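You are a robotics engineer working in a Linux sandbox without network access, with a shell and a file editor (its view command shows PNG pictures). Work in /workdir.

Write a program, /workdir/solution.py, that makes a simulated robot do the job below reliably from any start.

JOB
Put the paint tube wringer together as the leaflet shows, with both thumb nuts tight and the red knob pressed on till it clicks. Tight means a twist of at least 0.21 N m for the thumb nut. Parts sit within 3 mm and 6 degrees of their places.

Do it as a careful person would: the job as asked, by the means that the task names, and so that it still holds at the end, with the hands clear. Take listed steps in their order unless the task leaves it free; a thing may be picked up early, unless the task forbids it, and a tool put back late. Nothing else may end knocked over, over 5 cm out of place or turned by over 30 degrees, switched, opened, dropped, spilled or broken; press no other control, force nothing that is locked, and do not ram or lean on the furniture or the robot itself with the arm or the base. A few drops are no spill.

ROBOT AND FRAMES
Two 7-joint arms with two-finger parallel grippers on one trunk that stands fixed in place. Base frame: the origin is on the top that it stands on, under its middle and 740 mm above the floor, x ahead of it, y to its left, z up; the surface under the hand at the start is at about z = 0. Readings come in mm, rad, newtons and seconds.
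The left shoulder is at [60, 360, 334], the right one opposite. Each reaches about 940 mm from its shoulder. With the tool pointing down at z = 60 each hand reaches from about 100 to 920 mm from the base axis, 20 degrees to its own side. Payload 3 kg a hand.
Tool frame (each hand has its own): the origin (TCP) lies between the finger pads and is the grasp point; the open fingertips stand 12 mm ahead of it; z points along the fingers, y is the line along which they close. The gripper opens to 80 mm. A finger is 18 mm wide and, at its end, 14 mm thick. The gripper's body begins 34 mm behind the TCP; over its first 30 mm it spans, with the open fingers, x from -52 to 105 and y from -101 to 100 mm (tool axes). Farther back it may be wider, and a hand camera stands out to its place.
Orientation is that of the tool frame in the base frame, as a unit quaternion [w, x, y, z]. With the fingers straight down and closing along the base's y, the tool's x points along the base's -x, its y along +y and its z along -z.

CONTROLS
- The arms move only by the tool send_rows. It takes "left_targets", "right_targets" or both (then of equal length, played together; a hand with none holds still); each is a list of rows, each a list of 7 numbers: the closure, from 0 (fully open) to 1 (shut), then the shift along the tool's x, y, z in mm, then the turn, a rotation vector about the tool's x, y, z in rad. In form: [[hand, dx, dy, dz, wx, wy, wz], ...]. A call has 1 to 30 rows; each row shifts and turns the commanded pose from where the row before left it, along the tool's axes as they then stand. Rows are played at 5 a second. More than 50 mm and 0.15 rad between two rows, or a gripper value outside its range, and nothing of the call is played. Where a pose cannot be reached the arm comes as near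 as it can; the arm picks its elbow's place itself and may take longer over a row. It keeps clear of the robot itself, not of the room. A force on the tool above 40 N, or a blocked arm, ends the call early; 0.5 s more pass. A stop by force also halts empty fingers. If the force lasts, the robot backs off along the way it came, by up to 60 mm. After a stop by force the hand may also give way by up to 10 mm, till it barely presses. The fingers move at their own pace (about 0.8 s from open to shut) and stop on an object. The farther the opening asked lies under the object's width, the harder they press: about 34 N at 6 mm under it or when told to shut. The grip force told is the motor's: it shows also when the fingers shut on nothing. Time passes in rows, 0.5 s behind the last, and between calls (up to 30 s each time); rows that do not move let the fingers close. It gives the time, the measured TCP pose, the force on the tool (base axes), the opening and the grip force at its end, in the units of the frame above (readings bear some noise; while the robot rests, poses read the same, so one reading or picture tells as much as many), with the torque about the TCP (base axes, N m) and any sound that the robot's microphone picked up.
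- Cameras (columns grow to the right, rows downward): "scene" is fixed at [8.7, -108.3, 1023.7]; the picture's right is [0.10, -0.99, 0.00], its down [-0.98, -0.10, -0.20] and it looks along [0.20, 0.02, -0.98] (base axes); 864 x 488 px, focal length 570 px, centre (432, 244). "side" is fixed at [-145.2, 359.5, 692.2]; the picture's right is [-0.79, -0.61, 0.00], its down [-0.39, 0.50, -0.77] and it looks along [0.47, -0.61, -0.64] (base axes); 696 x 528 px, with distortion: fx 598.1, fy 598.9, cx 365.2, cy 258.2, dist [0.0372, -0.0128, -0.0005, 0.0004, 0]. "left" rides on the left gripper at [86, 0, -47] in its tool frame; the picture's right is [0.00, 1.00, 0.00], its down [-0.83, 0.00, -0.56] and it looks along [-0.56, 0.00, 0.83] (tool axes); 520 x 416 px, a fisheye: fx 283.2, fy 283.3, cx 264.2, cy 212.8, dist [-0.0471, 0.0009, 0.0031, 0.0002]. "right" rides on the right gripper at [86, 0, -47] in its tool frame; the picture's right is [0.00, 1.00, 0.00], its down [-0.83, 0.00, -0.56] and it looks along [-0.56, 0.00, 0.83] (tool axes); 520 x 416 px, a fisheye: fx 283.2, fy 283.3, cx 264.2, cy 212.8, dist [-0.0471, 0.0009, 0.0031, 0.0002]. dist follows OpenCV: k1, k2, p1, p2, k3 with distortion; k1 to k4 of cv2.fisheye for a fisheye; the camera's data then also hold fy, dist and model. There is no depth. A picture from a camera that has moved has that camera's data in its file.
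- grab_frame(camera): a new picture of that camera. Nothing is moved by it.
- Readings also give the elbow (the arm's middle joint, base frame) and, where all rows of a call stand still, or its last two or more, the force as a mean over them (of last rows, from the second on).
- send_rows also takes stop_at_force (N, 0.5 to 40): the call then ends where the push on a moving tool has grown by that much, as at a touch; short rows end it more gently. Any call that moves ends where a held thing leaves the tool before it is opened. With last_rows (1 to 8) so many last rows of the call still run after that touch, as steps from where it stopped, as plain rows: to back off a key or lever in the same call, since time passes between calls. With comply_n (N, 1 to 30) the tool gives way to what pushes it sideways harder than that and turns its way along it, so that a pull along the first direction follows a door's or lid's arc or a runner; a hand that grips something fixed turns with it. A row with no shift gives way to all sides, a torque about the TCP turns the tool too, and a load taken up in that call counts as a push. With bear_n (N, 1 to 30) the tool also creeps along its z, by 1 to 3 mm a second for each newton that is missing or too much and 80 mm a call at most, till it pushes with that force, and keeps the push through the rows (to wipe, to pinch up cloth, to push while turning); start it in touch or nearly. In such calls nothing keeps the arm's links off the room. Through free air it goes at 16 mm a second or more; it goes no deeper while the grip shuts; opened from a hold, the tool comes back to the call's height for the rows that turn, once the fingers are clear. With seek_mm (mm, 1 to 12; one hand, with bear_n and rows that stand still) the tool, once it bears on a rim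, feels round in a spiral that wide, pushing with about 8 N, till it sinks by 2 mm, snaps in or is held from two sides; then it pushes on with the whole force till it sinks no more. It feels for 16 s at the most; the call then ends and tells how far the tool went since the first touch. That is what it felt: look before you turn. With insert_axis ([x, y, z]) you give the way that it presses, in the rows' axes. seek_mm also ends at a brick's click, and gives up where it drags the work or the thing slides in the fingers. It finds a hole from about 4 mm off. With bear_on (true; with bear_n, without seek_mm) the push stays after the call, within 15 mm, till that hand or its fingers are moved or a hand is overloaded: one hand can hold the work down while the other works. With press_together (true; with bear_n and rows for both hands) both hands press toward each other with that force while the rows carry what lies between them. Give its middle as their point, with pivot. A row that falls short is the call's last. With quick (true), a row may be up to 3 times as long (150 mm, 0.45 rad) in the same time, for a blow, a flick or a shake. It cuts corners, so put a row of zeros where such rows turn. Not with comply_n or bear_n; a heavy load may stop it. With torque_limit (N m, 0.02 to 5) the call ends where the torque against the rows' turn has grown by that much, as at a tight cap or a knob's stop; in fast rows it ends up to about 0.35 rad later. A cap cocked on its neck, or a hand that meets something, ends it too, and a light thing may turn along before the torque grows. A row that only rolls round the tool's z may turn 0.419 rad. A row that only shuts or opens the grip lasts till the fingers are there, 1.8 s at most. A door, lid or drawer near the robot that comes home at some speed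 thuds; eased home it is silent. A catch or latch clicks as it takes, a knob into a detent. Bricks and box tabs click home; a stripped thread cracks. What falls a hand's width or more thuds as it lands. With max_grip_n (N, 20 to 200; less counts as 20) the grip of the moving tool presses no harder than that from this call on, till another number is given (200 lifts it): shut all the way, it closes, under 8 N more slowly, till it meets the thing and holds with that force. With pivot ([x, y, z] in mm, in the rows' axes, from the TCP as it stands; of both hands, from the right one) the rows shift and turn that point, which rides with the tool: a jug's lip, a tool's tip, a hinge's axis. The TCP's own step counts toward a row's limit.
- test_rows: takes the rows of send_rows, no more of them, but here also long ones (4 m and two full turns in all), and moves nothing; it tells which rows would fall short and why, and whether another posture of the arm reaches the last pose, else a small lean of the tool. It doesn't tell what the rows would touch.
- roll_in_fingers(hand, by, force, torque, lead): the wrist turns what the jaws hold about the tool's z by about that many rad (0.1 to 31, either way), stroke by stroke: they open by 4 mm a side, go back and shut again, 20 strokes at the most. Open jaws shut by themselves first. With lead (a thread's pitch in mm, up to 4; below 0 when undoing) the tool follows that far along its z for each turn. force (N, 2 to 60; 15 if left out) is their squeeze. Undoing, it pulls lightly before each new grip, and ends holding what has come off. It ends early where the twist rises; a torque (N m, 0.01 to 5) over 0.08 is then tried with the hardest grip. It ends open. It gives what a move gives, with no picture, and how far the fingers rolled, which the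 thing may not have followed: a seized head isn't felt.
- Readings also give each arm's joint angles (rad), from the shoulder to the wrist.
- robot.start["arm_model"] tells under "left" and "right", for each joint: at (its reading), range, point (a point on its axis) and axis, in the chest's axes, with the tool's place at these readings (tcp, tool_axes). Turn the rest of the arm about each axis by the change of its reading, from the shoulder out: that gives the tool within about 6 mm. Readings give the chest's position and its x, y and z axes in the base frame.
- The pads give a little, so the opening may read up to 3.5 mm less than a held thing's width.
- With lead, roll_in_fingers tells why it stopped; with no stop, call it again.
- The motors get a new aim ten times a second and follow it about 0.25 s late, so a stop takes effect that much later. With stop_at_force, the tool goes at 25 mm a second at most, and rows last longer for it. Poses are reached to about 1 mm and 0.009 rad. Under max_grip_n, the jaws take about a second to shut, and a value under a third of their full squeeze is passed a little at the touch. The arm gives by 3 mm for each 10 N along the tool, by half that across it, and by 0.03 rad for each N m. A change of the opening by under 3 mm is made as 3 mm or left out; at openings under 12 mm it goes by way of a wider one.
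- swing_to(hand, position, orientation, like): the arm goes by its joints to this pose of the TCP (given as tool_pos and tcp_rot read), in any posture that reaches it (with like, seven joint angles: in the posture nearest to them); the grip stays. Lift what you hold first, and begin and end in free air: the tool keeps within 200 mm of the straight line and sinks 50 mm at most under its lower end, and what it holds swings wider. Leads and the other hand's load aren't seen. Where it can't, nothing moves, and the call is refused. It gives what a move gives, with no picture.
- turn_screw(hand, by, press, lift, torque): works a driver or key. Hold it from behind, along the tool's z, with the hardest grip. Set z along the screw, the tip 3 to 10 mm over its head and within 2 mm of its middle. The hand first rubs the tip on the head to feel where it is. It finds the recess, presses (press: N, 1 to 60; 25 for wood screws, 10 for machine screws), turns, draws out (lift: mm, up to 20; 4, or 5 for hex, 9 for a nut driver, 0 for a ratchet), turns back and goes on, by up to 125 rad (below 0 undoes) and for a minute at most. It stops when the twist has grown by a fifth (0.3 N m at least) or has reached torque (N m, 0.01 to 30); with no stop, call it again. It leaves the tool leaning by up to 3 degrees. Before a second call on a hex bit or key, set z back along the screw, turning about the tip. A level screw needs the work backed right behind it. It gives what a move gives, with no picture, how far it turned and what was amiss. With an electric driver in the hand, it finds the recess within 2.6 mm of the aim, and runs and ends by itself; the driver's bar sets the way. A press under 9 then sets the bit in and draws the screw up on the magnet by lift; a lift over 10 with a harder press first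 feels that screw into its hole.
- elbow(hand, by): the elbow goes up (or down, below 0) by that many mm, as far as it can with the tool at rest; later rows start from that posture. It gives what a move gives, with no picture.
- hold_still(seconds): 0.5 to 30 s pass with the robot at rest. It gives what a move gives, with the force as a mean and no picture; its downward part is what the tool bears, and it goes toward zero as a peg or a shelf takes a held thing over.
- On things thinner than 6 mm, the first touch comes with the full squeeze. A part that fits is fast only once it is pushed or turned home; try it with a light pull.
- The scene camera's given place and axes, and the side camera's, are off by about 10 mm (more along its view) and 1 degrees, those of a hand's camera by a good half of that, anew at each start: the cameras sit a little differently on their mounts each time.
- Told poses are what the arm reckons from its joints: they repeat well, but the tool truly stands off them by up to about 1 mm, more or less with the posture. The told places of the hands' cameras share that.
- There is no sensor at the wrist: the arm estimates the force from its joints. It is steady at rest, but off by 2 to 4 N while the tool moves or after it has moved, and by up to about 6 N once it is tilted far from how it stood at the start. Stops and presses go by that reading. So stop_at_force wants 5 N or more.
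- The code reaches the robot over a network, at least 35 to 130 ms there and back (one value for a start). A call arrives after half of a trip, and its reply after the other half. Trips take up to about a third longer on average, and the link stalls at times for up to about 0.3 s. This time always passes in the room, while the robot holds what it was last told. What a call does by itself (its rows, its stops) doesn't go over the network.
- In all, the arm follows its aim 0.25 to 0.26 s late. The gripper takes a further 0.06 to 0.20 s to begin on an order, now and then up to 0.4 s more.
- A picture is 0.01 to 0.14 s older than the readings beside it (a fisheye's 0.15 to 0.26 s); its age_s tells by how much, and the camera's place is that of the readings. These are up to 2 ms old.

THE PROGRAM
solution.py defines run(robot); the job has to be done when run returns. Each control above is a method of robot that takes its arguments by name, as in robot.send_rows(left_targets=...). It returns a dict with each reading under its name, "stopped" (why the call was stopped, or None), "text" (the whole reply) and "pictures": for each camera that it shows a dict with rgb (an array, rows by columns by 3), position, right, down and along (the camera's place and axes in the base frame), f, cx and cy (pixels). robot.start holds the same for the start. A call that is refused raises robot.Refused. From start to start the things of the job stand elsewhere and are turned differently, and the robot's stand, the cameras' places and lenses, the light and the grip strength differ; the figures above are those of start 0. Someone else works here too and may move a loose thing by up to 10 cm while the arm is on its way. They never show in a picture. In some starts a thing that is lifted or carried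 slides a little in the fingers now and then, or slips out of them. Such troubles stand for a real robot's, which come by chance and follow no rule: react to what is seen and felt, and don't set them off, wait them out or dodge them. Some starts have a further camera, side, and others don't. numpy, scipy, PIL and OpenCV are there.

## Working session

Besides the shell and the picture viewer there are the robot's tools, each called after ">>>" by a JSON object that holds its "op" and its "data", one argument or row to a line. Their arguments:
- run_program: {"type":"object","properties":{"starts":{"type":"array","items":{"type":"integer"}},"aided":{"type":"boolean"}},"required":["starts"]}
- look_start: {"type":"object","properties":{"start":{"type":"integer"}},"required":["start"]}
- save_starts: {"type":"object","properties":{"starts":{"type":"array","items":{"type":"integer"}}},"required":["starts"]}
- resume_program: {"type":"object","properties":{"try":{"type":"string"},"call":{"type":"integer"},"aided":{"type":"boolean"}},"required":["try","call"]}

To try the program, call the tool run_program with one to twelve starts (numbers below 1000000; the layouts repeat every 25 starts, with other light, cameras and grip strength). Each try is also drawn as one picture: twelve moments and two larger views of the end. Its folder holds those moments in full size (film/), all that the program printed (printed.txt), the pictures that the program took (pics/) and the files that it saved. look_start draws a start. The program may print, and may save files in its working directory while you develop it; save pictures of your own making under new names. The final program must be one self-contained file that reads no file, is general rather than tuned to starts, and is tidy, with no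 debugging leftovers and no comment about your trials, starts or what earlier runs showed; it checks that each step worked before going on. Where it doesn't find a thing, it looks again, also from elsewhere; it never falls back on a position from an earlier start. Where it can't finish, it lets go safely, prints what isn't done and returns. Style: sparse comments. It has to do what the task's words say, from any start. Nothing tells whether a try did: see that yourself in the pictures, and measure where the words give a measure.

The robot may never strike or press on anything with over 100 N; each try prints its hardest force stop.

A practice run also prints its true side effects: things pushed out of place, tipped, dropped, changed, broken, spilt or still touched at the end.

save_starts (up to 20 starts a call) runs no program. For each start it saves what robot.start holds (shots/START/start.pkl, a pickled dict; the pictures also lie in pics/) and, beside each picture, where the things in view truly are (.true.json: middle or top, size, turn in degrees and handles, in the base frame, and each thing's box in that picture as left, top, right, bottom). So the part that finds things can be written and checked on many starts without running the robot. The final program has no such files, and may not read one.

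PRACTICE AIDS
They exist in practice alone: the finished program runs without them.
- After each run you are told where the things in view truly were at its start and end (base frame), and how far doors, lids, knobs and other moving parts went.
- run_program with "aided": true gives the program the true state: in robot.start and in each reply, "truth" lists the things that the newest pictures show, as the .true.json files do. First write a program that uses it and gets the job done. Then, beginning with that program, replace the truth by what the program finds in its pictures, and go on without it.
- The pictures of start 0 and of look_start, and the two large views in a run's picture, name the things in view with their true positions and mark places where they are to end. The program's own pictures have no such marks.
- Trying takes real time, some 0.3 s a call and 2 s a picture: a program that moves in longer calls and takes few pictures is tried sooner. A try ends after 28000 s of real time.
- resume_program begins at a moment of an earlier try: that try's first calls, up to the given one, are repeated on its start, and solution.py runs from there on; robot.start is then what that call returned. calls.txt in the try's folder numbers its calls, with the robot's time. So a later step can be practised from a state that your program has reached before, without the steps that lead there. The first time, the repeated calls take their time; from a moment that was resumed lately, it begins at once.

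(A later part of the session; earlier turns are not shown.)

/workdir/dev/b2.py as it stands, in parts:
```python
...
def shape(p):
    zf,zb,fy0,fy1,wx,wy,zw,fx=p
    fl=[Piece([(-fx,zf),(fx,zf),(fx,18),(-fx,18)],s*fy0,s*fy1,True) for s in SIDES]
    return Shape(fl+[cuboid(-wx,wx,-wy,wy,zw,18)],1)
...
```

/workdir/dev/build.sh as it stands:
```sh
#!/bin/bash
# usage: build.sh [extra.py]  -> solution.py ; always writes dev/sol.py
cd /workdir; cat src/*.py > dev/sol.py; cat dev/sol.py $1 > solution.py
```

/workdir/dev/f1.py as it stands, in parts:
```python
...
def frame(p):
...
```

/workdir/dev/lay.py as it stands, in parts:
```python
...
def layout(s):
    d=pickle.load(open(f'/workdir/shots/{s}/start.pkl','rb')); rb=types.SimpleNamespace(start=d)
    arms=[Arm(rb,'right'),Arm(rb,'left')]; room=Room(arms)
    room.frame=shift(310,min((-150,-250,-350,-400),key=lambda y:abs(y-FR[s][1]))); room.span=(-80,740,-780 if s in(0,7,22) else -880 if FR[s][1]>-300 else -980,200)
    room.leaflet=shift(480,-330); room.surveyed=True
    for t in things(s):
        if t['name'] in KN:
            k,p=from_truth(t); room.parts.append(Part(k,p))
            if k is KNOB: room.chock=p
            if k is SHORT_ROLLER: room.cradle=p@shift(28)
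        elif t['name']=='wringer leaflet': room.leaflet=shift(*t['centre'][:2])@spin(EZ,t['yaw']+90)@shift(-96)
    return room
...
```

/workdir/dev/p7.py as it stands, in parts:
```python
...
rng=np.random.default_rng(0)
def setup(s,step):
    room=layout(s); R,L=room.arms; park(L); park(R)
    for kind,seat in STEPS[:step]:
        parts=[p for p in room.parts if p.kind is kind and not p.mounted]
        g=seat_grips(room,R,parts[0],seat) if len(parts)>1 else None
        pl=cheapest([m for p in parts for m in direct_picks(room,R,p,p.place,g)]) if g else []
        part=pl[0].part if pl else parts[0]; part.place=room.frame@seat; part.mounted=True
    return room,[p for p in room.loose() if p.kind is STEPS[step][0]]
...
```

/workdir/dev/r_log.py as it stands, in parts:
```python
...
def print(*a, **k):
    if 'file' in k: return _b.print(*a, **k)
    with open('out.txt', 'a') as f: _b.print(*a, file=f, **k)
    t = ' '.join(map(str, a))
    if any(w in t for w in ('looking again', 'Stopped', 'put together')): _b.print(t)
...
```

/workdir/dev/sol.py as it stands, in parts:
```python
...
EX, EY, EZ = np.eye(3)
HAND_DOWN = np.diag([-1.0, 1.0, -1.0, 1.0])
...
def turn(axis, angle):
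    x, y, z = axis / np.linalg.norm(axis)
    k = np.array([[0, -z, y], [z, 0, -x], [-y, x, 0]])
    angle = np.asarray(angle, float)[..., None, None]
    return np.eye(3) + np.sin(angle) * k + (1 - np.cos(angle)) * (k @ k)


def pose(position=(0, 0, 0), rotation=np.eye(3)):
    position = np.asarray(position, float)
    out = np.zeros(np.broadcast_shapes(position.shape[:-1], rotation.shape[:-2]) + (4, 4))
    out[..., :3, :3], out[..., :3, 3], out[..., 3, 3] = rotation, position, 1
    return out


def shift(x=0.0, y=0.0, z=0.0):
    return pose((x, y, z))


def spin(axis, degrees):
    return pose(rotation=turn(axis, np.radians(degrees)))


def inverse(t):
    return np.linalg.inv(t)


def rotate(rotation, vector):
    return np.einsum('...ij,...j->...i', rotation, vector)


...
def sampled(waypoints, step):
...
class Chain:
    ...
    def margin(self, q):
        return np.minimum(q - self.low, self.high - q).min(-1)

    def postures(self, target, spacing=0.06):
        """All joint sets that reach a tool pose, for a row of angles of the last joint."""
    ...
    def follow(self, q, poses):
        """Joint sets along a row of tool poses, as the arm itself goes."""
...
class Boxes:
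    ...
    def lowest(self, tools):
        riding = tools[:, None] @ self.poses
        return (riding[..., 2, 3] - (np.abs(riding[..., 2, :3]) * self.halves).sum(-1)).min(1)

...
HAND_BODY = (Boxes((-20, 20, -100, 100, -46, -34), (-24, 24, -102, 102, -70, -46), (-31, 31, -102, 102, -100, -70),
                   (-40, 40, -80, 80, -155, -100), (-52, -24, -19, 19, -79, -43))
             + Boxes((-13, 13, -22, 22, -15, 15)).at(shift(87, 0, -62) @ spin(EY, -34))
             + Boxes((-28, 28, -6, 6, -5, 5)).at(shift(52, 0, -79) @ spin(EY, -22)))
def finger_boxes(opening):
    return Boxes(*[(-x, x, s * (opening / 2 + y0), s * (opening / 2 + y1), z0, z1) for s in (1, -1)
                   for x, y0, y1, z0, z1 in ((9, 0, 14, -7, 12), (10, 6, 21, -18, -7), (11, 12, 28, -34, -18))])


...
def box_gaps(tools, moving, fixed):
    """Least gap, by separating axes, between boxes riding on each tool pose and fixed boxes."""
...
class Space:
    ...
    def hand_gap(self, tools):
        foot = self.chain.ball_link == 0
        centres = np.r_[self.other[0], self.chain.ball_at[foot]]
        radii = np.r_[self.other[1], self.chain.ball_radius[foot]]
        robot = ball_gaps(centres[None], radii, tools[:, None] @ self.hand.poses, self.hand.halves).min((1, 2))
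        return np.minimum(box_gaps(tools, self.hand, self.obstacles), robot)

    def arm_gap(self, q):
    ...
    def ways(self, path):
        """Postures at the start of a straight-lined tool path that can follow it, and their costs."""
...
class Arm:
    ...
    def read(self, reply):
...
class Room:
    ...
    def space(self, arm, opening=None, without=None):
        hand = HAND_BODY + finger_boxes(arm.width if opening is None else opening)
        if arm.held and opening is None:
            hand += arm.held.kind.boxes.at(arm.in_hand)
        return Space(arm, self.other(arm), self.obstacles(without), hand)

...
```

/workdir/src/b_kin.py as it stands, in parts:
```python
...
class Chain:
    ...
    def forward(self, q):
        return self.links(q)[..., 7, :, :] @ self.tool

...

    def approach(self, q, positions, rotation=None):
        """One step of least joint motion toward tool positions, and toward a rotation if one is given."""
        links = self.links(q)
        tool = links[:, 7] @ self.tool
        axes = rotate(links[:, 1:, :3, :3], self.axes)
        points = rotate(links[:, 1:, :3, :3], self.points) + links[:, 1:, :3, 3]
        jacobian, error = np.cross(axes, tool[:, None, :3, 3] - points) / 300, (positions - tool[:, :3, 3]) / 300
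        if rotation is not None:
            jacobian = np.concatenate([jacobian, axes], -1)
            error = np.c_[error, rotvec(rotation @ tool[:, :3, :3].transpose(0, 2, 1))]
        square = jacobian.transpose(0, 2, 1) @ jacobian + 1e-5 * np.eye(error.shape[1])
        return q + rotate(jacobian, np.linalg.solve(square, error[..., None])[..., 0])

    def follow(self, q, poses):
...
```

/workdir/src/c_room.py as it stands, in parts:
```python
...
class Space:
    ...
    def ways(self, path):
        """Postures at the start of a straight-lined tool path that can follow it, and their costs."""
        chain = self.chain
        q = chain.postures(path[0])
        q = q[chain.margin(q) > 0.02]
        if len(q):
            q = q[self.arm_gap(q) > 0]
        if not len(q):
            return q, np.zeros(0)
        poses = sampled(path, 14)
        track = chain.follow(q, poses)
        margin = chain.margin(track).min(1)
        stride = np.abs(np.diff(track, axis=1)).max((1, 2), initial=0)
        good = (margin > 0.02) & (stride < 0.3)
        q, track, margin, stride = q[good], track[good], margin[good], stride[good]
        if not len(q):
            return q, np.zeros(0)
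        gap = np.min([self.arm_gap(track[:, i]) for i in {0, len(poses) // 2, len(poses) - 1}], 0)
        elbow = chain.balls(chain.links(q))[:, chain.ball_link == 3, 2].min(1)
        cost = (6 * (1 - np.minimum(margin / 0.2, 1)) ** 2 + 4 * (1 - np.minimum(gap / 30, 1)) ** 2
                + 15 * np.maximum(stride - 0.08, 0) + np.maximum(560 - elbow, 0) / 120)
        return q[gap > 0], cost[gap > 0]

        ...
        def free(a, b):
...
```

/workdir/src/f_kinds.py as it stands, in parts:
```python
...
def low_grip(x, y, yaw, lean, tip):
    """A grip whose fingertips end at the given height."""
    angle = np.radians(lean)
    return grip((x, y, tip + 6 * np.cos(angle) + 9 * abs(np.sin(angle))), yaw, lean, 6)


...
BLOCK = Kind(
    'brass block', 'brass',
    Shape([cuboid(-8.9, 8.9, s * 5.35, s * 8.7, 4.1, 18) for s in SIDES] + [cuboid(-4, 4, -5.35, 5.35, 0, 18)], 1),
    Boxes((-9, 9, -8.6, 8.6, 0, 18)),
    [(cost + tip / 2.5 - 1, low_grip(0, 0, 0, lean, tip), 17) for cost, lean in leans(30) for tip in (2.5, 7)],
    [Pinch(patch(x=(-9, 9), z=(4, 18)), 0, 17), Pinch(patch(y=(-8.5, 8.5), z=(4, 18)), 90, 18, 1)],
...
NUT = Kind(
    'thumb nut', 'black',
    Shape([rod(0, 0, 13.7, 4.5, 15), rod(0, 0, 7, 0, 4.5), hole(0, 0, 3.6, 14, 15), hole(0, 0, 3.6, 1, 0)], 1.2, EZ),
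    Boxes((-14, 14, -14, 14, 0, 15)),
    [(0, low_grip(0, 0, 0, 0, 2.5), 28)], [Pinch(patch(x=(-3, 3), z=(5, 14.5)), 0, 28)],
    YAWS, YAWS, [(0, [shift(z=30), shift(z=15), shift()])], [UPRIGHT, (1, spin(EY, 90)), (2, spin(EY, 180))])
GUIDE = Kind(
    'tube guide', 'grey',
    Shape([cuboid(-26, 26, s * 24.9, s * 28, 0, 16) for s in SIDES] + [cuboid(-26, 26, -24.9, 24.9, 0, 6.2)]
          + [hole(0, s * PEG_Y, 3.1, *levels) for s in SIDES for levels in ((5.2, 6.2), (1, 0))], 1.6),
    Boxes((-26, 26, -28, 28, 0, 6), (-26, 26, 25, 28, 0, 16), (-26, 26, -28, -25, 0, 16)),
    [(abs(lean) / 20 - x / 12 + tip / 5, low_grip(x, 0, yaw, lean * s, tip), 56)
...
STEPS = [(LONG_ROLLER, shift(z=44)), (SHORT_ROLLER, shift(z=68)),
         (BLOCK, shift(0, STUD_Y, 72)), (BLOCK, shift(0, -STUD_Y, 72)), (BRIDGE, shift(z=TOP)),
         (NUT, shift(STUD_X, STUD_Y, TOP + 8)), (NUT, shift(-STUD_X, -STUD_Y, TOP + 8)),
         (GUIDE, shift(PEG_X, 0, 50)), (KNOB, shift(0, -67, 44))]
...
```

View /workdir/out/a.png

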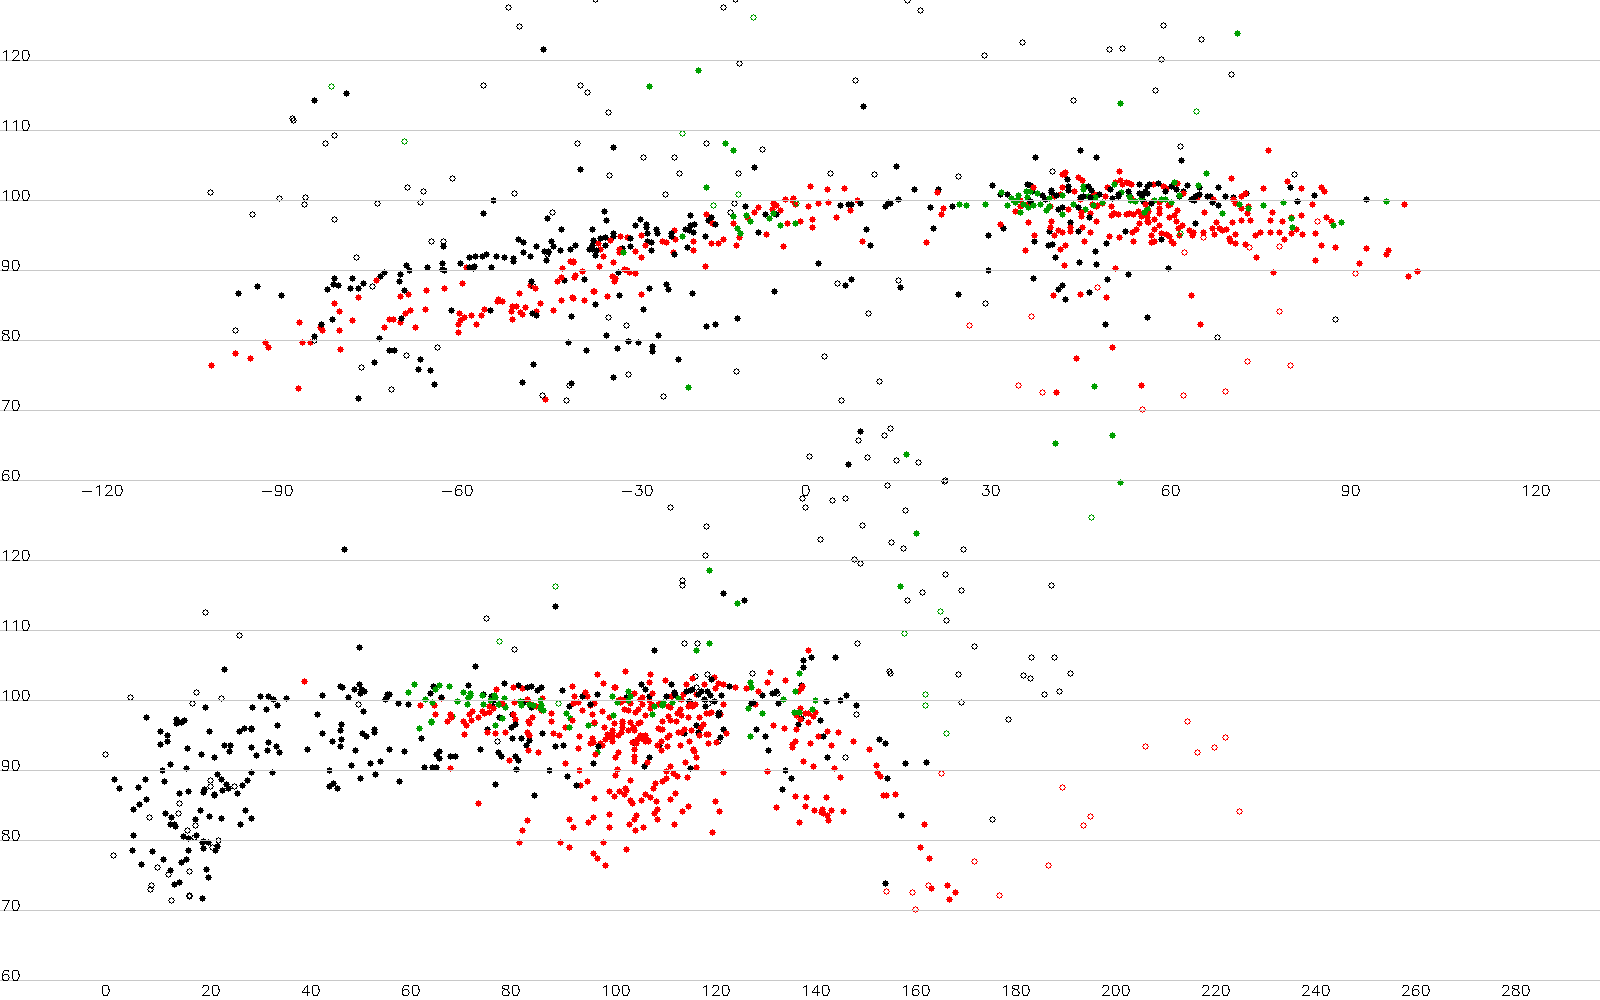

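```bash
cd /workdir/dev; sed -i 's/room.frame=shift(310,min((-150,-250,-350,-400),key=lambda y:abs(y-FR\[s\]\[1\])))/room.frame=shift(260 if s==21 else 310,-350 if s==24 else min((-150,-250,-350,-400),key=lambda y:abs(y-FR[s][1])))/' lay.py; cat > p8.py <<'E'
from p7 import *
def best(room,part,arm,skew,tilt,maxlean=75):
    kind=part.kind; w={BLOCK:17.4+8*np.sin(np.radians(min(skew,45)*2))**.5,NUT:28,GUIDE:56+50*np.sin(np.radians(skew))}[kind]+12*np.sin(np.radians(tilt)); op=min(w+5,80)
    sp=room.space(arm,op,part); top={BLOCK:18,NUT:15,GUIDE:16}[kind]; ox={BLOCK:5,NUT:5,GUIDE:24}[kind]
    # params: quarter, skew, lean, tilt, offset along, height of tip
    lo=np.array([-skew,-maxlean,-tilt,-ox,0,-4]); hi=np.array([skew,maxlean,tilt,ox,top-3,4.]); res=[]
    for quarter in range(0,360,180 if kind is GUIDE else 90):
        X=rng.uniform(lo,hi,(500,6))
        for it in range(7):
            Rr=turn(EZ,np.radians(quarter+X[:,0])); 
            tools=part.place@pose(np.c_[np.zeros((len(X),2)),X[:,4]],Rr)@pose(np.outer(X[:,3],EX))@spin(EY,X[:,1])@spin(EX,X[:,2])@HAND_DOWN@pose(np.c_[X[:,5],np.zeros(len(X)),np.full(len(X),-8)])
            g=np.min([sp.hand_gap(tools),HAND_BODY.lowest(tools)-2,finger_boxes(op).lowest(tools)*3-1,box_gaps(inverse(part.place)@tools,HAND_BODY,kind.boxes)],0)
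            o=np.argsort(-g)[:20]
            if it==6: break
            X=np.r_[X[o],np.clip(X[rng.choice(o,200)]+rng.normal(size=(200,6))*(hi-lo)*.12*.65**it,lo,hi)]
        q=arm.chain.postures(tools[o[0]]); q=q[arm.chain.margin(q)>.02]
        res.append((round(float(g[o[0]]),1),round(sp.arm_gap(q).max()) if len(q) else None,quarter,X[o[0]].round().astype(int).tolist()))
    return sorted(res,key=lambda r:-r[0]+(0 if r[1] and r[1]>0 else 50))[0]
for a in sys.argv[1:]:
    s,step=map(int,a.split(':')); room,parts=setup(s,step); part=min(parts,key=lambda p:np.linalg.norm(p.middle-room.arms[0].chain.foot))
    r0=layout(s); r0.arms[:]=room.arms; p0=min(r0.parts,key=lambda p:np.linalg.norm(p.middle-part.middle))
    for tag,rm,pt in (('late',room,part),('early',r0,p0)):
        for skew,tilt in (((0,0),(45,0),(45,12)) if part.kind is BLOCK else ((45,0),(45,12),(45,20)) if part.kind is NUT else ((0,0),(15,0),(15,12))):
            print(a,tag,skew,tilt,[best(rm,pt,arm,skew,tilt) for arm in rm.arms],flush=True)
E
(python3 p8.py 1:3 7:6 9:6 10:5 > /tmp/a.txt &); python3 p8.py 11:7 12:3 13:3 18:3; sleep 5; cat /tmp/a.txt
```

```text
11:7 late 0 0 [(-7.3, 5, 180, [0, 0, 0, -19, 8, -1]), (-19.1, 5, 0, [0, 21, 0, 24, 10, -3])]
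11:7 late 15 0 [(-5.2, -5, 180, [-8, -29, 0, 6, 9, 3]), (-5.5, -4, 180, [-9, -31, 0, 4, 13, -2])]
11:7 late 15 12 [(-5.7, -4, 180, [-14, -30, 3, 3, 9, 0]), (-6.3, None, 180, [3, -14, -11, 0, 13, -2])]
11:7 early 0 0 [(-7.2, 6, 180, [0, 0, 0, -18, 9, -1]), (-15.7, 14, 0, [0, 24, 0, 24, 13, 0])]
11:7 early 15 0 [(10.5, 31, 180, [-14, -12, 0, -24, 13, -1]), (10.7, -11, 180, [-13, -13, 0, -24, 13, -3])]
11:7 early 15 12 [(9.9, 33, 180, [-9, -11, 0, -24, 13, 2]), (10.4, -13, 180, [-14, -7, 0, -24, 13, 4])]
12:3 late 0 0 [(0.7, 27, 0, [0, 49, 0, 3, 15, 2]), (0.7, 32, 0, [0, 47, 0, 5, 15, 3])]
12:3 late 45 0 [(6.0, 42, 180, [-39, -18, 0, -5, 14, 4]), (5.6, 46, 180, [9, -23, 0, -5, 15, 4])]
12:3 late 45 12 [(6.8, 49, 180, [-32, -19, 6, -3, 15, 4]), (5.5, 49, 180, [-32, -21, 10, -3, 15, 2])]
12:3 early 0 0 [(-0.2, 38, 180, [0, -17, 0, -5, 15, 4]), (-0.1, 24, 180, [0, -17, 0, -5, 15, 4])]
12:3 early 45 0 [(3.2, 39, 180, [-33, -15, 0, -4, 15, 4]), (3.4, 25, 180, [-30, -15, 0, -5, 15, 4])]
12:3 early 45 12 [(2.4, 40, 180, [-34, -16, 0, -5, 15, 2]), (2.1, 36, 90, [37, -20, 2, -3, 15, 2])]
13:3 late 0 0 [(-0.3, 42, 180, [0, 0, 0, 4, 15, -4]), (-0.3, 5, 180, [0, 0, 0, 4, 15, 3])]
13:3 late 45 0 [(14.0, 47, 180, [-36, 0, 0, 5, 15, 4]), (14.0, 3, 180, [-35, 0, 0, 4, 15, 2])]
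13:3 late 45 12 [(13.9, 48, 180, [-36, 0, 0, 3, 15, 3]), (13.8, 5, 180, [-36, 0, 0, -3, 15, -4])]
13:3 early 0 0 [(-0.3, 42, 180, [0, 0, 0, 5, 15, -4]), (-0.2, 4, 180, [0, -1, 0, 5, 15, -4])]
13:3 early 45 0 [(14.0, 53, 270, [30, 0, 0, 3, 15, -4]), (13.7, 13, 180, [-35, -3, 0, 3, 15, -2])]
13:3 early 45 12 [(13.5, 53, 180, [-36, -3, 0, 1, 15, -3]), (13.4, 10, 180, [-36, -1, 1, -2, 15, -2])]
18:3 late 0 0 [(-0.2, 20, 0, [0, 57, 0, -3, 15, 3]), (-1.3, 53, 180, [0, -28, 0, -4, 15, 4])]
18:3 late 45 0 [(1.1, 18, 0, [-45, 56, 0, 3, 15, 4]), (2.2, 45, 180, [4, -33, 0, -3, 14, 4])]
18:3 late 45 12 [(1.7, 18, 270, [31, 52, -11, 5, 15, 1]), (2.6, 58, 180, [15, -33, -11, -5, 15, -2])]
18:3 early 0 0 [(-0.7, 12, 180, [0, -28, 0, -5, 15, 4]), (-0.8, 53, 180, [0, -28, 0, -5, 15, 4])]
18:3 early 45 0 [(0.9, 15, 0, [-16, 54, 0, -3, 15, 3]), (3.4, 42, 180, [6, -33, 0, -5, 15, 4])]
18:3 early 45 12 [(1.2, 14, 0, [-13, 55, 0, -3, 15, 3]), (1.8, 48, 180, [8, -33, -2, -4, 12, 3])]
1:3 late 0 0 [(-2.1, 20, 270, [0, 0, 0, 2, 14, 3]), (-2.0, -13, 270, [0, 0, 0, 3, 14, 4])]
1:3 late 45 0 [(-0.7, 11, 270, [-2, 3, 0, 5, 15, 4]), (-8.1, 3, 90, [42, 21, 0, 5, 14, -1])]
1:3 late 45 12 [(7.0, 30, 270, [2, -7, -11, 4, 15, 1]), (6.9, None, 270, [-3, -12, -11, 4, 15, -3])]
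1:3 early 0 0 [(-2.1, 19, 270, [0, 0, 0, -2, 13, -1]), (-2.1, -14, 270, [0, -1, 0, 0, 15, 0])]
1:3 early 45 0 [(9.7, 25, 0, [-41, -10, 0, 5, 15, 0]), (9.6, 4, 0, [-42, -12, 0, 1, 12, -4])]
1:3 early 45 12 [(9.7, 26, 0, [-42, -10, 1, 4, 13, -1]), (9.8, 12, 0, [-45, -11, 4, 4, 15, 1])]
7:6 late 45 0 [(6.0, -34, 90, [28, -31, 0, -4, 12, 3]), (4.1, 15, 90, [24, -33, 0, -2, 12, 1])]
7:6 late 45 12 [(5.5, -32, 90, [26, -32, -2, -5, 12, 0]), (4.3, 16, 90, [30, -32, -1, -4, 11, -1])]
7:6 late 45 20 [(4.9, -15, 90, [27, -32, 1, -5, 11, -1]), (6.2, 17, 90, [26, -31, 0, -5, 12, 2])]
7:6 early 45 0 [(5.4, -20, 90, [26, -31, 0, -3, 12, 4]), (4.6, 18, 90, [26, -31, 0, -5, 10, 0])]
7:6 early 45 12 [(5.2, -31, 90, [29, -31, 1, -4, 12, 2]), (5.2, 17, 90, [22, -30, 0, -5, 11, 2])]
7:6 early 45 20 [(5.8, -22, 90, [27, -31, 0, -5, 12, 3]), (4.8, 16, 90, [23, -32, 2, -3, 12, 1])]
9:6 late 45 0 [(1.3, 18, 180, [3, -1, 0, 2, 12, -2]), (1.3, -15, 180, [4, -2, 0, 4, 10, 0])]
9:6 late 45 12 [(5.9, 26, 180, [6, -5, -9, 5, 12, -1]), (6.8, -46, 180, [6, -3, -8, -1, 12, -4])]
9:6 late 45 20 [(6.6, 23, 180, [6, -3, -7, 4, 12, -1]), (6.1, None, 180, [7, -3, -9, 0, 12, -2])]
9:6 early 45 0 [(6.3, 17, 270, [-38, -13, 0, -1, 10, -3]), (6.3, 6, 270, [-38, -13, 0, -2, 12, -4])]
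9:6 early 45 12 [(7.1, 21, 180, [6, -2, -7, 4, 12, 1]), (6.0, 17, 270, [-42, -11, 5, -4, 10, -4])]
9:6 early 45 20 [(6.5, 18, 180, [8, 0, -9, -1, 12, 0]), (6.6, 12, 270, [-42, -9, 6, -2, 12, -3])]
10:5 late 45 0 [(9.9, 58, 0, [26, -23, 0, -1, 12, -4]), (9.7, 6, 90, [-39, -24, 0, -4, 12, -4])]
10:5 late 45 12 [(9.9, 60, 0, [19, -23, 0, -4, 12, -4]), (9.6, 1, 90, [-45, -26, 0, 0, 12, -4])]
10:5 late 45 20 [(9.8, 58, 0, [31, -23, 0, -2, 12, -4]), (9.8, None, 0, [32, -22, 0, -3, 12, -4])]
10:5 early 45 0 [(9.7, 43, 90, [-31, -23, 0, -5, 12, -4]), (9.3, 17, 90, [-33, -29, 0, 3, 12, -4])]
10:5 early 45 12 [(9.1, 44, 0, [25, -14, 0, -5, 12, 1]), (5.2, 1, 270, [-9, 36, 4, 4, 12, 0])]
10:5 early 45 20 [(9.5, 51, 0, [26, -19, 0, -3, 12, -2]), (9.7, 6, 90, [-39, -26, 0, -1, 12, -4])]
```

```bash
cd /workdir/dev; cat > p9.py <<'E'
from p7 import *
room,parts=setup(int(sys.argv[1]),7); part=parts[0]; kind,seat=STEPS[7]
for arm in room.arms:
    sp=room.space(arm,62,part)
    for yaw,s in ((0,1),(180,-1)):
      for x in (-10,-19):
        for tip in (2,6):
            out=[]
            for lean in (0,5,10,15,20,25,30,40):
                hold=low_grip(x,0,yaw,lean*s,tip); path=[room.frame@seat@o@hold for o in kind.entries[0][1]]; P=sampled(path,10)
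                g1=box_gaps(P,sp.hand,sp.obstacles).min(); g2=sp.hand_gap(P).min()
                q=arm.chain.postures(path[0]); q=q[arm.chain.margin(q)>.02]; w,c=sp.ways(path)
                out.append(f'{g1:.0f}/{g2:.0f}/'+(f'{sp.arm_gap(q).max():.0f}' if len(q) else '-')+('*%.0f'%c.min() if len(w) else ''))
            print(arm.side[0],yaw,x,tip,'  '.join(o.ljust(13) for o in out))
E
python3 p9.py 12
```

```text
r 0 -10 2 -2/-18/5       3/-26/4        -3/-33/24      -8/-38/-       -11/-42/-      -13/-43/-      -15/-46/-      -14/-46/-    
r 0 -10 6 0/-16/-3       3/-25/10       -2/-32/23      -8/-38/-       -11/-42/-      -13/-44/-      -15/-46/-      -14/-46/-    
r 0 -19 2 2/-26/-12      -5/-35/7       -11/-41/-      -17/-47/-      -20/-51/-      -22/-52/-      -24/-55/-      -23/-55/-    
r 0 -19 6 4/-25/-15      -5/-34/9       -11/-41/-      -17/-47/-      -20/-51/-      -22/-53/-      -24/-55/-      -23/-54/-    
r 180 -10 2 -2/-2/5        3/3/1          6/6/24         6/6/-          6/6/-          6/2/-          6/-4/-         6/-26/-      
r 180 -10 6 0/0/-3         3/3/7          7/7/23         8/8/-          9/8/-          9/2/-          9/-3/-         8/-24/-      
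r 180 -19 2 6/6/-12        6/6/8          6/6/-          7/6/-          8/-1/-         9/-7/-         10/-13/-       -1/-33/-     
r 180 -19 6 6/6/-15        8/8/10         9/9/-          10/7/-         11/-0/-        11/-7/-        11/-12/-       2/-31/-      
l 0 -10 2 -2/-18/-23     3/-26/-28      -3/-33/-36     -8/-38/-54     -11/-42/-70    -13/-43/-79    -15/-46/-83    -14/-46/-76  
l 0 -10 6 0/-16/-25      3/-25/-30      -2/-32/-38     -8/-38/-54     -11/-42/-70    -13/-44/-81    -15/-46/-85    -14/-46/-80  
l 0 -19 2 2/-26/-30      -5/-35/-34     -11/-41/-44    -17/-47/-61    -20/-51/-76    -22/-52/-83    -24/-55/-89    -23/-55/-79  
l 0 -19 6 4/-25/-31      -5/-34/-36     -11/-41/-44    -17/-47/-62    -20/-51/-76    -22/-53/-84    -24/-55/-92    -23/-54/-79  
l 180 -10 2 -2/-2/-21      3/3/-32        6/6/-36        6/6/-54        6/6/-70        6/0/-79        6/-11/-83      6/-26/-76    
l 180 -10 6 0/0/-22        3/3/-33        7/7/-36        8/8/-54        9/8/-70        9/1/-81        9/-11/-85      8/-27/-80    
l 180 -19 2 6/6/-27        6/6/-32        6/6/-44        7/6/-61        8/-1/-76       9/-9/-83       10/-20/-89     -1/-34/-79   
l 180 -19 6 6/6/-29        8/8/-33        9/9/-44        10/7/-62       11/-0/-76      11/-8/-84      11/-20/-92     2/-36/-79    
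```

```bash
cd /workdir/dev; cat > p10.py <<'E'
from p7 import *
room,parts=setup(12,7); part=parts[0]; kind,seat=STEPS[7]; arm=room.arms[0]; ch=arm.chain
print(ch.low,ch.high)
sp=room.space(arm,62,part)
for x,lean in ((-5,0),(-5,5),(-5,10),(-10,3),(-10,5),(-10,8),(-10,10),(-15,5),(-19,0),(-19,5)):
    hold=low_grip(x,0,180,-lean,4); path=[room.frame@seat@o@hold for o in kind.entries[0][1]]
    print(x,lean,'hand',sp.hand_gap(np.array(path)).round())
    for T in (path[0],path[-1]):
        q=ch.postures(T,.02); g=sp.arm_gap(q) if len(q) else np.zeros(0); m=ch.margin(q)
        if len(q):
            k=np.argmax(np.minimum(g,m*200)); print('   ',len(q),q[k],m[k].round(3),g[k].round(),end='')
            tr=ch.follow(q[k][None],sampled(path if T is path[0] else path[::-1],5))[0]; print(' follow',ch.margin(tr).min().round(3),sp.arm_gap(tr).min().round())
E
python3 p10.py
```

```text
[-2.86 -1.73 -2.86  0.1  -2.86 -0.58 -3.65] [2.86 1.73 2.86 3.04 2.86 3.12 2.08]
-5 0 hand [14.  9. -3. -3.]
    224 [ 1.21  0.09 -1.29  2.86 -2.8  -0.27 -0.41] 0.058 9.0 follow 0.058 9.0
    269 [-0.38  0.17  0.61  2.82  2.64 -0.21  0.71] 0.218 56.0 follow -0.122 29.0
-5 5 hand [18. 11.  1.  0.]
    176 [ 0.93 -0.05 -0.73  2.92  2.84 -0.18  0.49] 0.018 4.0 follow -1.01 -1.0
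    137 [-0.02  0.09  0.27  2.88  2.7  -0.11  0.69] 0.162 59.0 follow -0.393 22.0
-5 10 hand [21. 12.  4.  3.]
    54 [-0.22 -0.11  0.1   2.99 -2.81 -0.1  -0.45] 0.051 23.0 follow -0.158 23.0
    180 [ 2.5  -0.04 -2.63  2.93 -2.8  -0.01 -0.47] 0.062 13.0 follow -0.466 12.0
-10 3 hand [21. 10.  4.  1.]
    182 [ 1.33 -0.06 -1.13  2.91  2.85 -0.21  0.47] 0.009 -13.0 follow -0.109 -17.0
    217 [-0.21  0.11  0.45  2.87  2.69 -0.14  0.69] 0.171 59.0 follow -0.334 17.0
-10 5 hand [23. 13.  6.  3.]
    158 [ 0.84 -0.06 -0.62  2.94  2.82 -0.18  0.53] 0.04 6.0 follow -0.944 -1.0
    119 [ 0.23  0.08 -0.37  2.89 -2.71 -0.1  -0.57] 0.148 60.0 follow -0.619 1.0
-10 8 hand [24. 12.  8.  5.]
    80 [ 0.34 -0.09 -0.09  2.98  2.8  -0.13  0.59] 0.059 27.0 follow -0.043 -6.0
    174 [-0.26  0.04  0.11  2.92 -2.74 -0.04 -0.55] 0.114 43.0 follow -0.042 -0.0
-10 10 hand [22. 13.  9.  6.]
    42 [ 0.14 -0.12  0.13  3.    2.82 -0.1   0.59] 0.036 23.0 follow -0.217 -28.0
    164 [ 2.44 -0.03 -2.55  2.94 -2.84 -0.01 -0.41] 0.02 5.0 follow -0.516 4.0
-15 5 hand [22. 14. 11.  6.]
    142 [ 0.75 -0.07 -0.51  2.95  2.81 -0.18  0.55] 0.048 8.0 follow -0.845 2.0
    112 [ 0.22  0.07 -0.36  2.9  -2.73 -0.09 -0.55] 0.135 56.0 follow -0.663 -3.0
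-19 0 hand [18.  9.  9.  6.]
    190 [ 1.5   0.07 -1.57  2.9  -2.85 -0.25 -0.35] 0.009 -14.0 follow 0.008 -14.0
    242 [-0.37  0.14  0.61  2.86  2.68 -0.18  0.69] 0.18 59.0 follow -0.237 14.0
-19 5 hand [18. 14. 11.  6.]
    128 [ 0.67 -0.08 -0.44  2.97  2.82 -0.17  0.55] 0.043 9.0 follow -0.783 4.0
    107 [ 0.22  0.07 -0.36  2.91 -2.73 -0.09 -0.55] 0.123 52.0 follow -0.714 -8.0
```

```bash
cd /workdir; python3 - <<'E'
p='src/b_kin.py'; s=open(p).read()
s=s.replace('''    def approach(self, q, positions, rotation=None):
        """One step of least joint motion toward tool positions, and toward a rotation if one is given."""
''','''    def approach(self, q, positions, rotation=None):
        """One step of least joint motion toward tool positions, and toward a rotation if one is given.
        A joint that meets its limit stays there."""
''')
s=s.replace('''        square = jacobian.transpose(0, 2, 1) @ jacobian + 1e-5 * np.eye(error.shape[1])
        return q + rotate(jacobian, np.linalg.solve(square, error[..., None])[..., 0])
''','''        step, free = np.zeros_like(q), np.ones_like(q)
        for _ in range(3):
            usable, left = jacobian * free[..., None], error - (step[:, None] @ jacobian)[:, 0]
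            square = usable.transpose(0, 2, 1) @ usable + 1e-5 * np.eye(error.shape[1])
            wanted = q + step + rotate(usable, np.linalg.solve(square, left[..., None])[..., 0])
            step = np.clip(wanted, self.low, self.high) - q
            free *= (wanted > self.low) & (wanted < self.high)
            if free.all():
                break
        return q + step
''')
open(p,'w').write(s)
p='src/c_room.py'; s=open(p).read()
s=s.replace('''        good = (margin > 0.02) & (stride < 0.3)
''','''        good = (np.abs(chain.forward(track) - poses).max((1, 2, 3)) < 0.3) & (stride < 0.3)
''')
s=s.replace('''        cost = (6 * (1 - np.minimum(margin / 0.2, 1)) ** 2 + 4''','''        cost = (6 * (1 - np.minimum(margin / 0.2, 1)) ** 2 + 4 * (margin < 0.02) + 4''')
open(p,'w').write(s)
E
dev/build.sh; cd dev; python3 p9.py 12 | head -8
```

```text
r 0 -10 2 -2/-18/5       3/-26/4        -3/-33/24      -8/-38/-       -11/-42/-      -13/-43/-      -15/-46/-      -14/-46/-    
r 0 -10 6 0/-16/-3       3/-25/10       -2/-32/23      -8/-38/-       -11/-42/-      -13/-44/-      -15/-46/-      -14/-46/-    
r 0 -19 2 2/-26/-12      -5/-35/7       -11/-41/-      -17/-47/-      -20/-51/-      -22/-52/-      -24/-55/-      -23/-55/-    
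r 0 -19 6 4/-25/-15      -5/-34/9       -11/-41/-      -17/-47/-      -20/-51/-      -22/-53/-      -24/-55/-      -23/-54/-    
r 180 -10 2 -2/-2/5        3/3/1          6/6/24         6/6/-          6/6/-          6/2/-          6/-4/-         6/-26/-      
r 180 -10 6 0/0/-3         3/3/7          7/7/23         8/8/-          9/8/-          9/2/-          9/-3/-         8/-24/-      
r 180 -19 2 6/6/-12        6/6/8          6/6/-          7/6/-          8/-1/-         9/-7/-         10/-13/-       -1/-33/-     
r 180 -19 6 6/6/-15        8/8/10         9/9/-          10/7/-         11/-0/-        11/-7/-        11/-12/-       2/-31/-      
```

```bash
cd /workdir/dev; cat > p10.py <<'E'
from p7 import *
room,parts=setup(12,7); part=parts[0]; kind,seat=STEPS[7]; arm=room.arms[0]; ch=arm.chain
sp=room.space(arm,62,part)
for x,lean,ent in ((-10,5,0),(-10,8,0),(-10,10,0),(-15,5,0),(-19,0,0),(-10,5,1),(-10,8,1),(-15,5,1),(-15,2,1),(-19,0,1)):
    e=[kind.entries[0][1],[shift(-11,0,14),shift(z=10),shift()]][ent]
    hold=low_grip(x,0,180,-lean,4); path=[room.frame@seat@o@hold for o in e]
    q=ch.postures(path[0],.02); g=sp.arm_gap(q); q=q[g>0]
    print(x,lean,ent,len(g),len(q),end=' ')
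    if not len(q): print(); continue
    for st in (14,2):
        P=sampled(path,st); tr=ch.follow(q,P); err=np.abs(ch.forward(tr)-P).max((1,2,3)); stride=np.abs(np.diff(tr,axis=1)).max((1,2)); gg=np.min([sp.arm_gap(tr[:,i]) for i in range(0,len(P),2)],0)
        k=np.argmin(err-(gg>0)); print('|',(err<.3).sum(),((err<.3)&(gg>0)).sum(),err[k].round(2),stride[k].round(2),gg[k].round(),end='')
    print(tr[k,0],tr[k,-1])
E
python3 p10.py
```

```text
-10 5 0 158 18 | 0 0 3.97 1.78 4.0| 0 0 0.68 0.57 -25.0[-2.22  0.07  2.47  2.94  2.77 -0.18  0.61] [ 0.1   0.05  0.32  2.97  2.32 -0.07  1.23]
-10 8 0 80 80 | 21 19 0.04 0.2 14.0| 42 30 0.0 0.05 12.0[-0.45 -0.11  0.29  2.99 -2.71 -0.13 -0.59] [-0.54  0.04  0.34  2.94 -2.63 -0.03 -0.71]
-10 10 0 42 42 | 0 0 0.44 1.32 -18.0| 21 0 0.01 0.23 -27.0[ 0.24 -0.13  0.16  3.04  2.6  -0.09  0.93] [-1.38 -0.09  1.79  2.99  2.54  0.03  1.02]
-15 5 0 142 24 | 0 0 2.01 1.52 1.0| 0 0 1.54 0.54 -34.0[ 2.45  0.08 -2.54  2.95 -2.84 -0.18 -0.39] [ 0.26  0.04 -0.57  2.98 -2.33 -0.07 -1.12]
-19 0 0 190 0 
-10 5 1 182 0 
-10 8 1 85 85 | 17 17 0.02 0.45 23.0| 85 40 0.0 0.04 17.0[-0.45 -0.05  0.25  2.98 -2.65 -0.08 -0.69] [-0.58  0.04  0.38  2.94 -2.62 -0.03 -0.73]
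-15 5 1 168 0 
-15 2 1 200 48 | 48 48 0.03 0.26 16.0| 48 48 0.0 0.05 14.0[-2.23 -0.06  2.16  2.89 -2.86 -0.19 -0.35] [-2.62 -0.12  2.42  2.89 -2.54 -0.15 -0.79]
-19 0 1 212 109 | 109 107 0.01 0.18 27.0| 109 109 0.0 0.04 27.0[-0.67  0.08  0.85  2.88  2.86 -0.22  0.45] [-0.41  0.15  0.67  2.86  2.63 -0.19  0.76]
```

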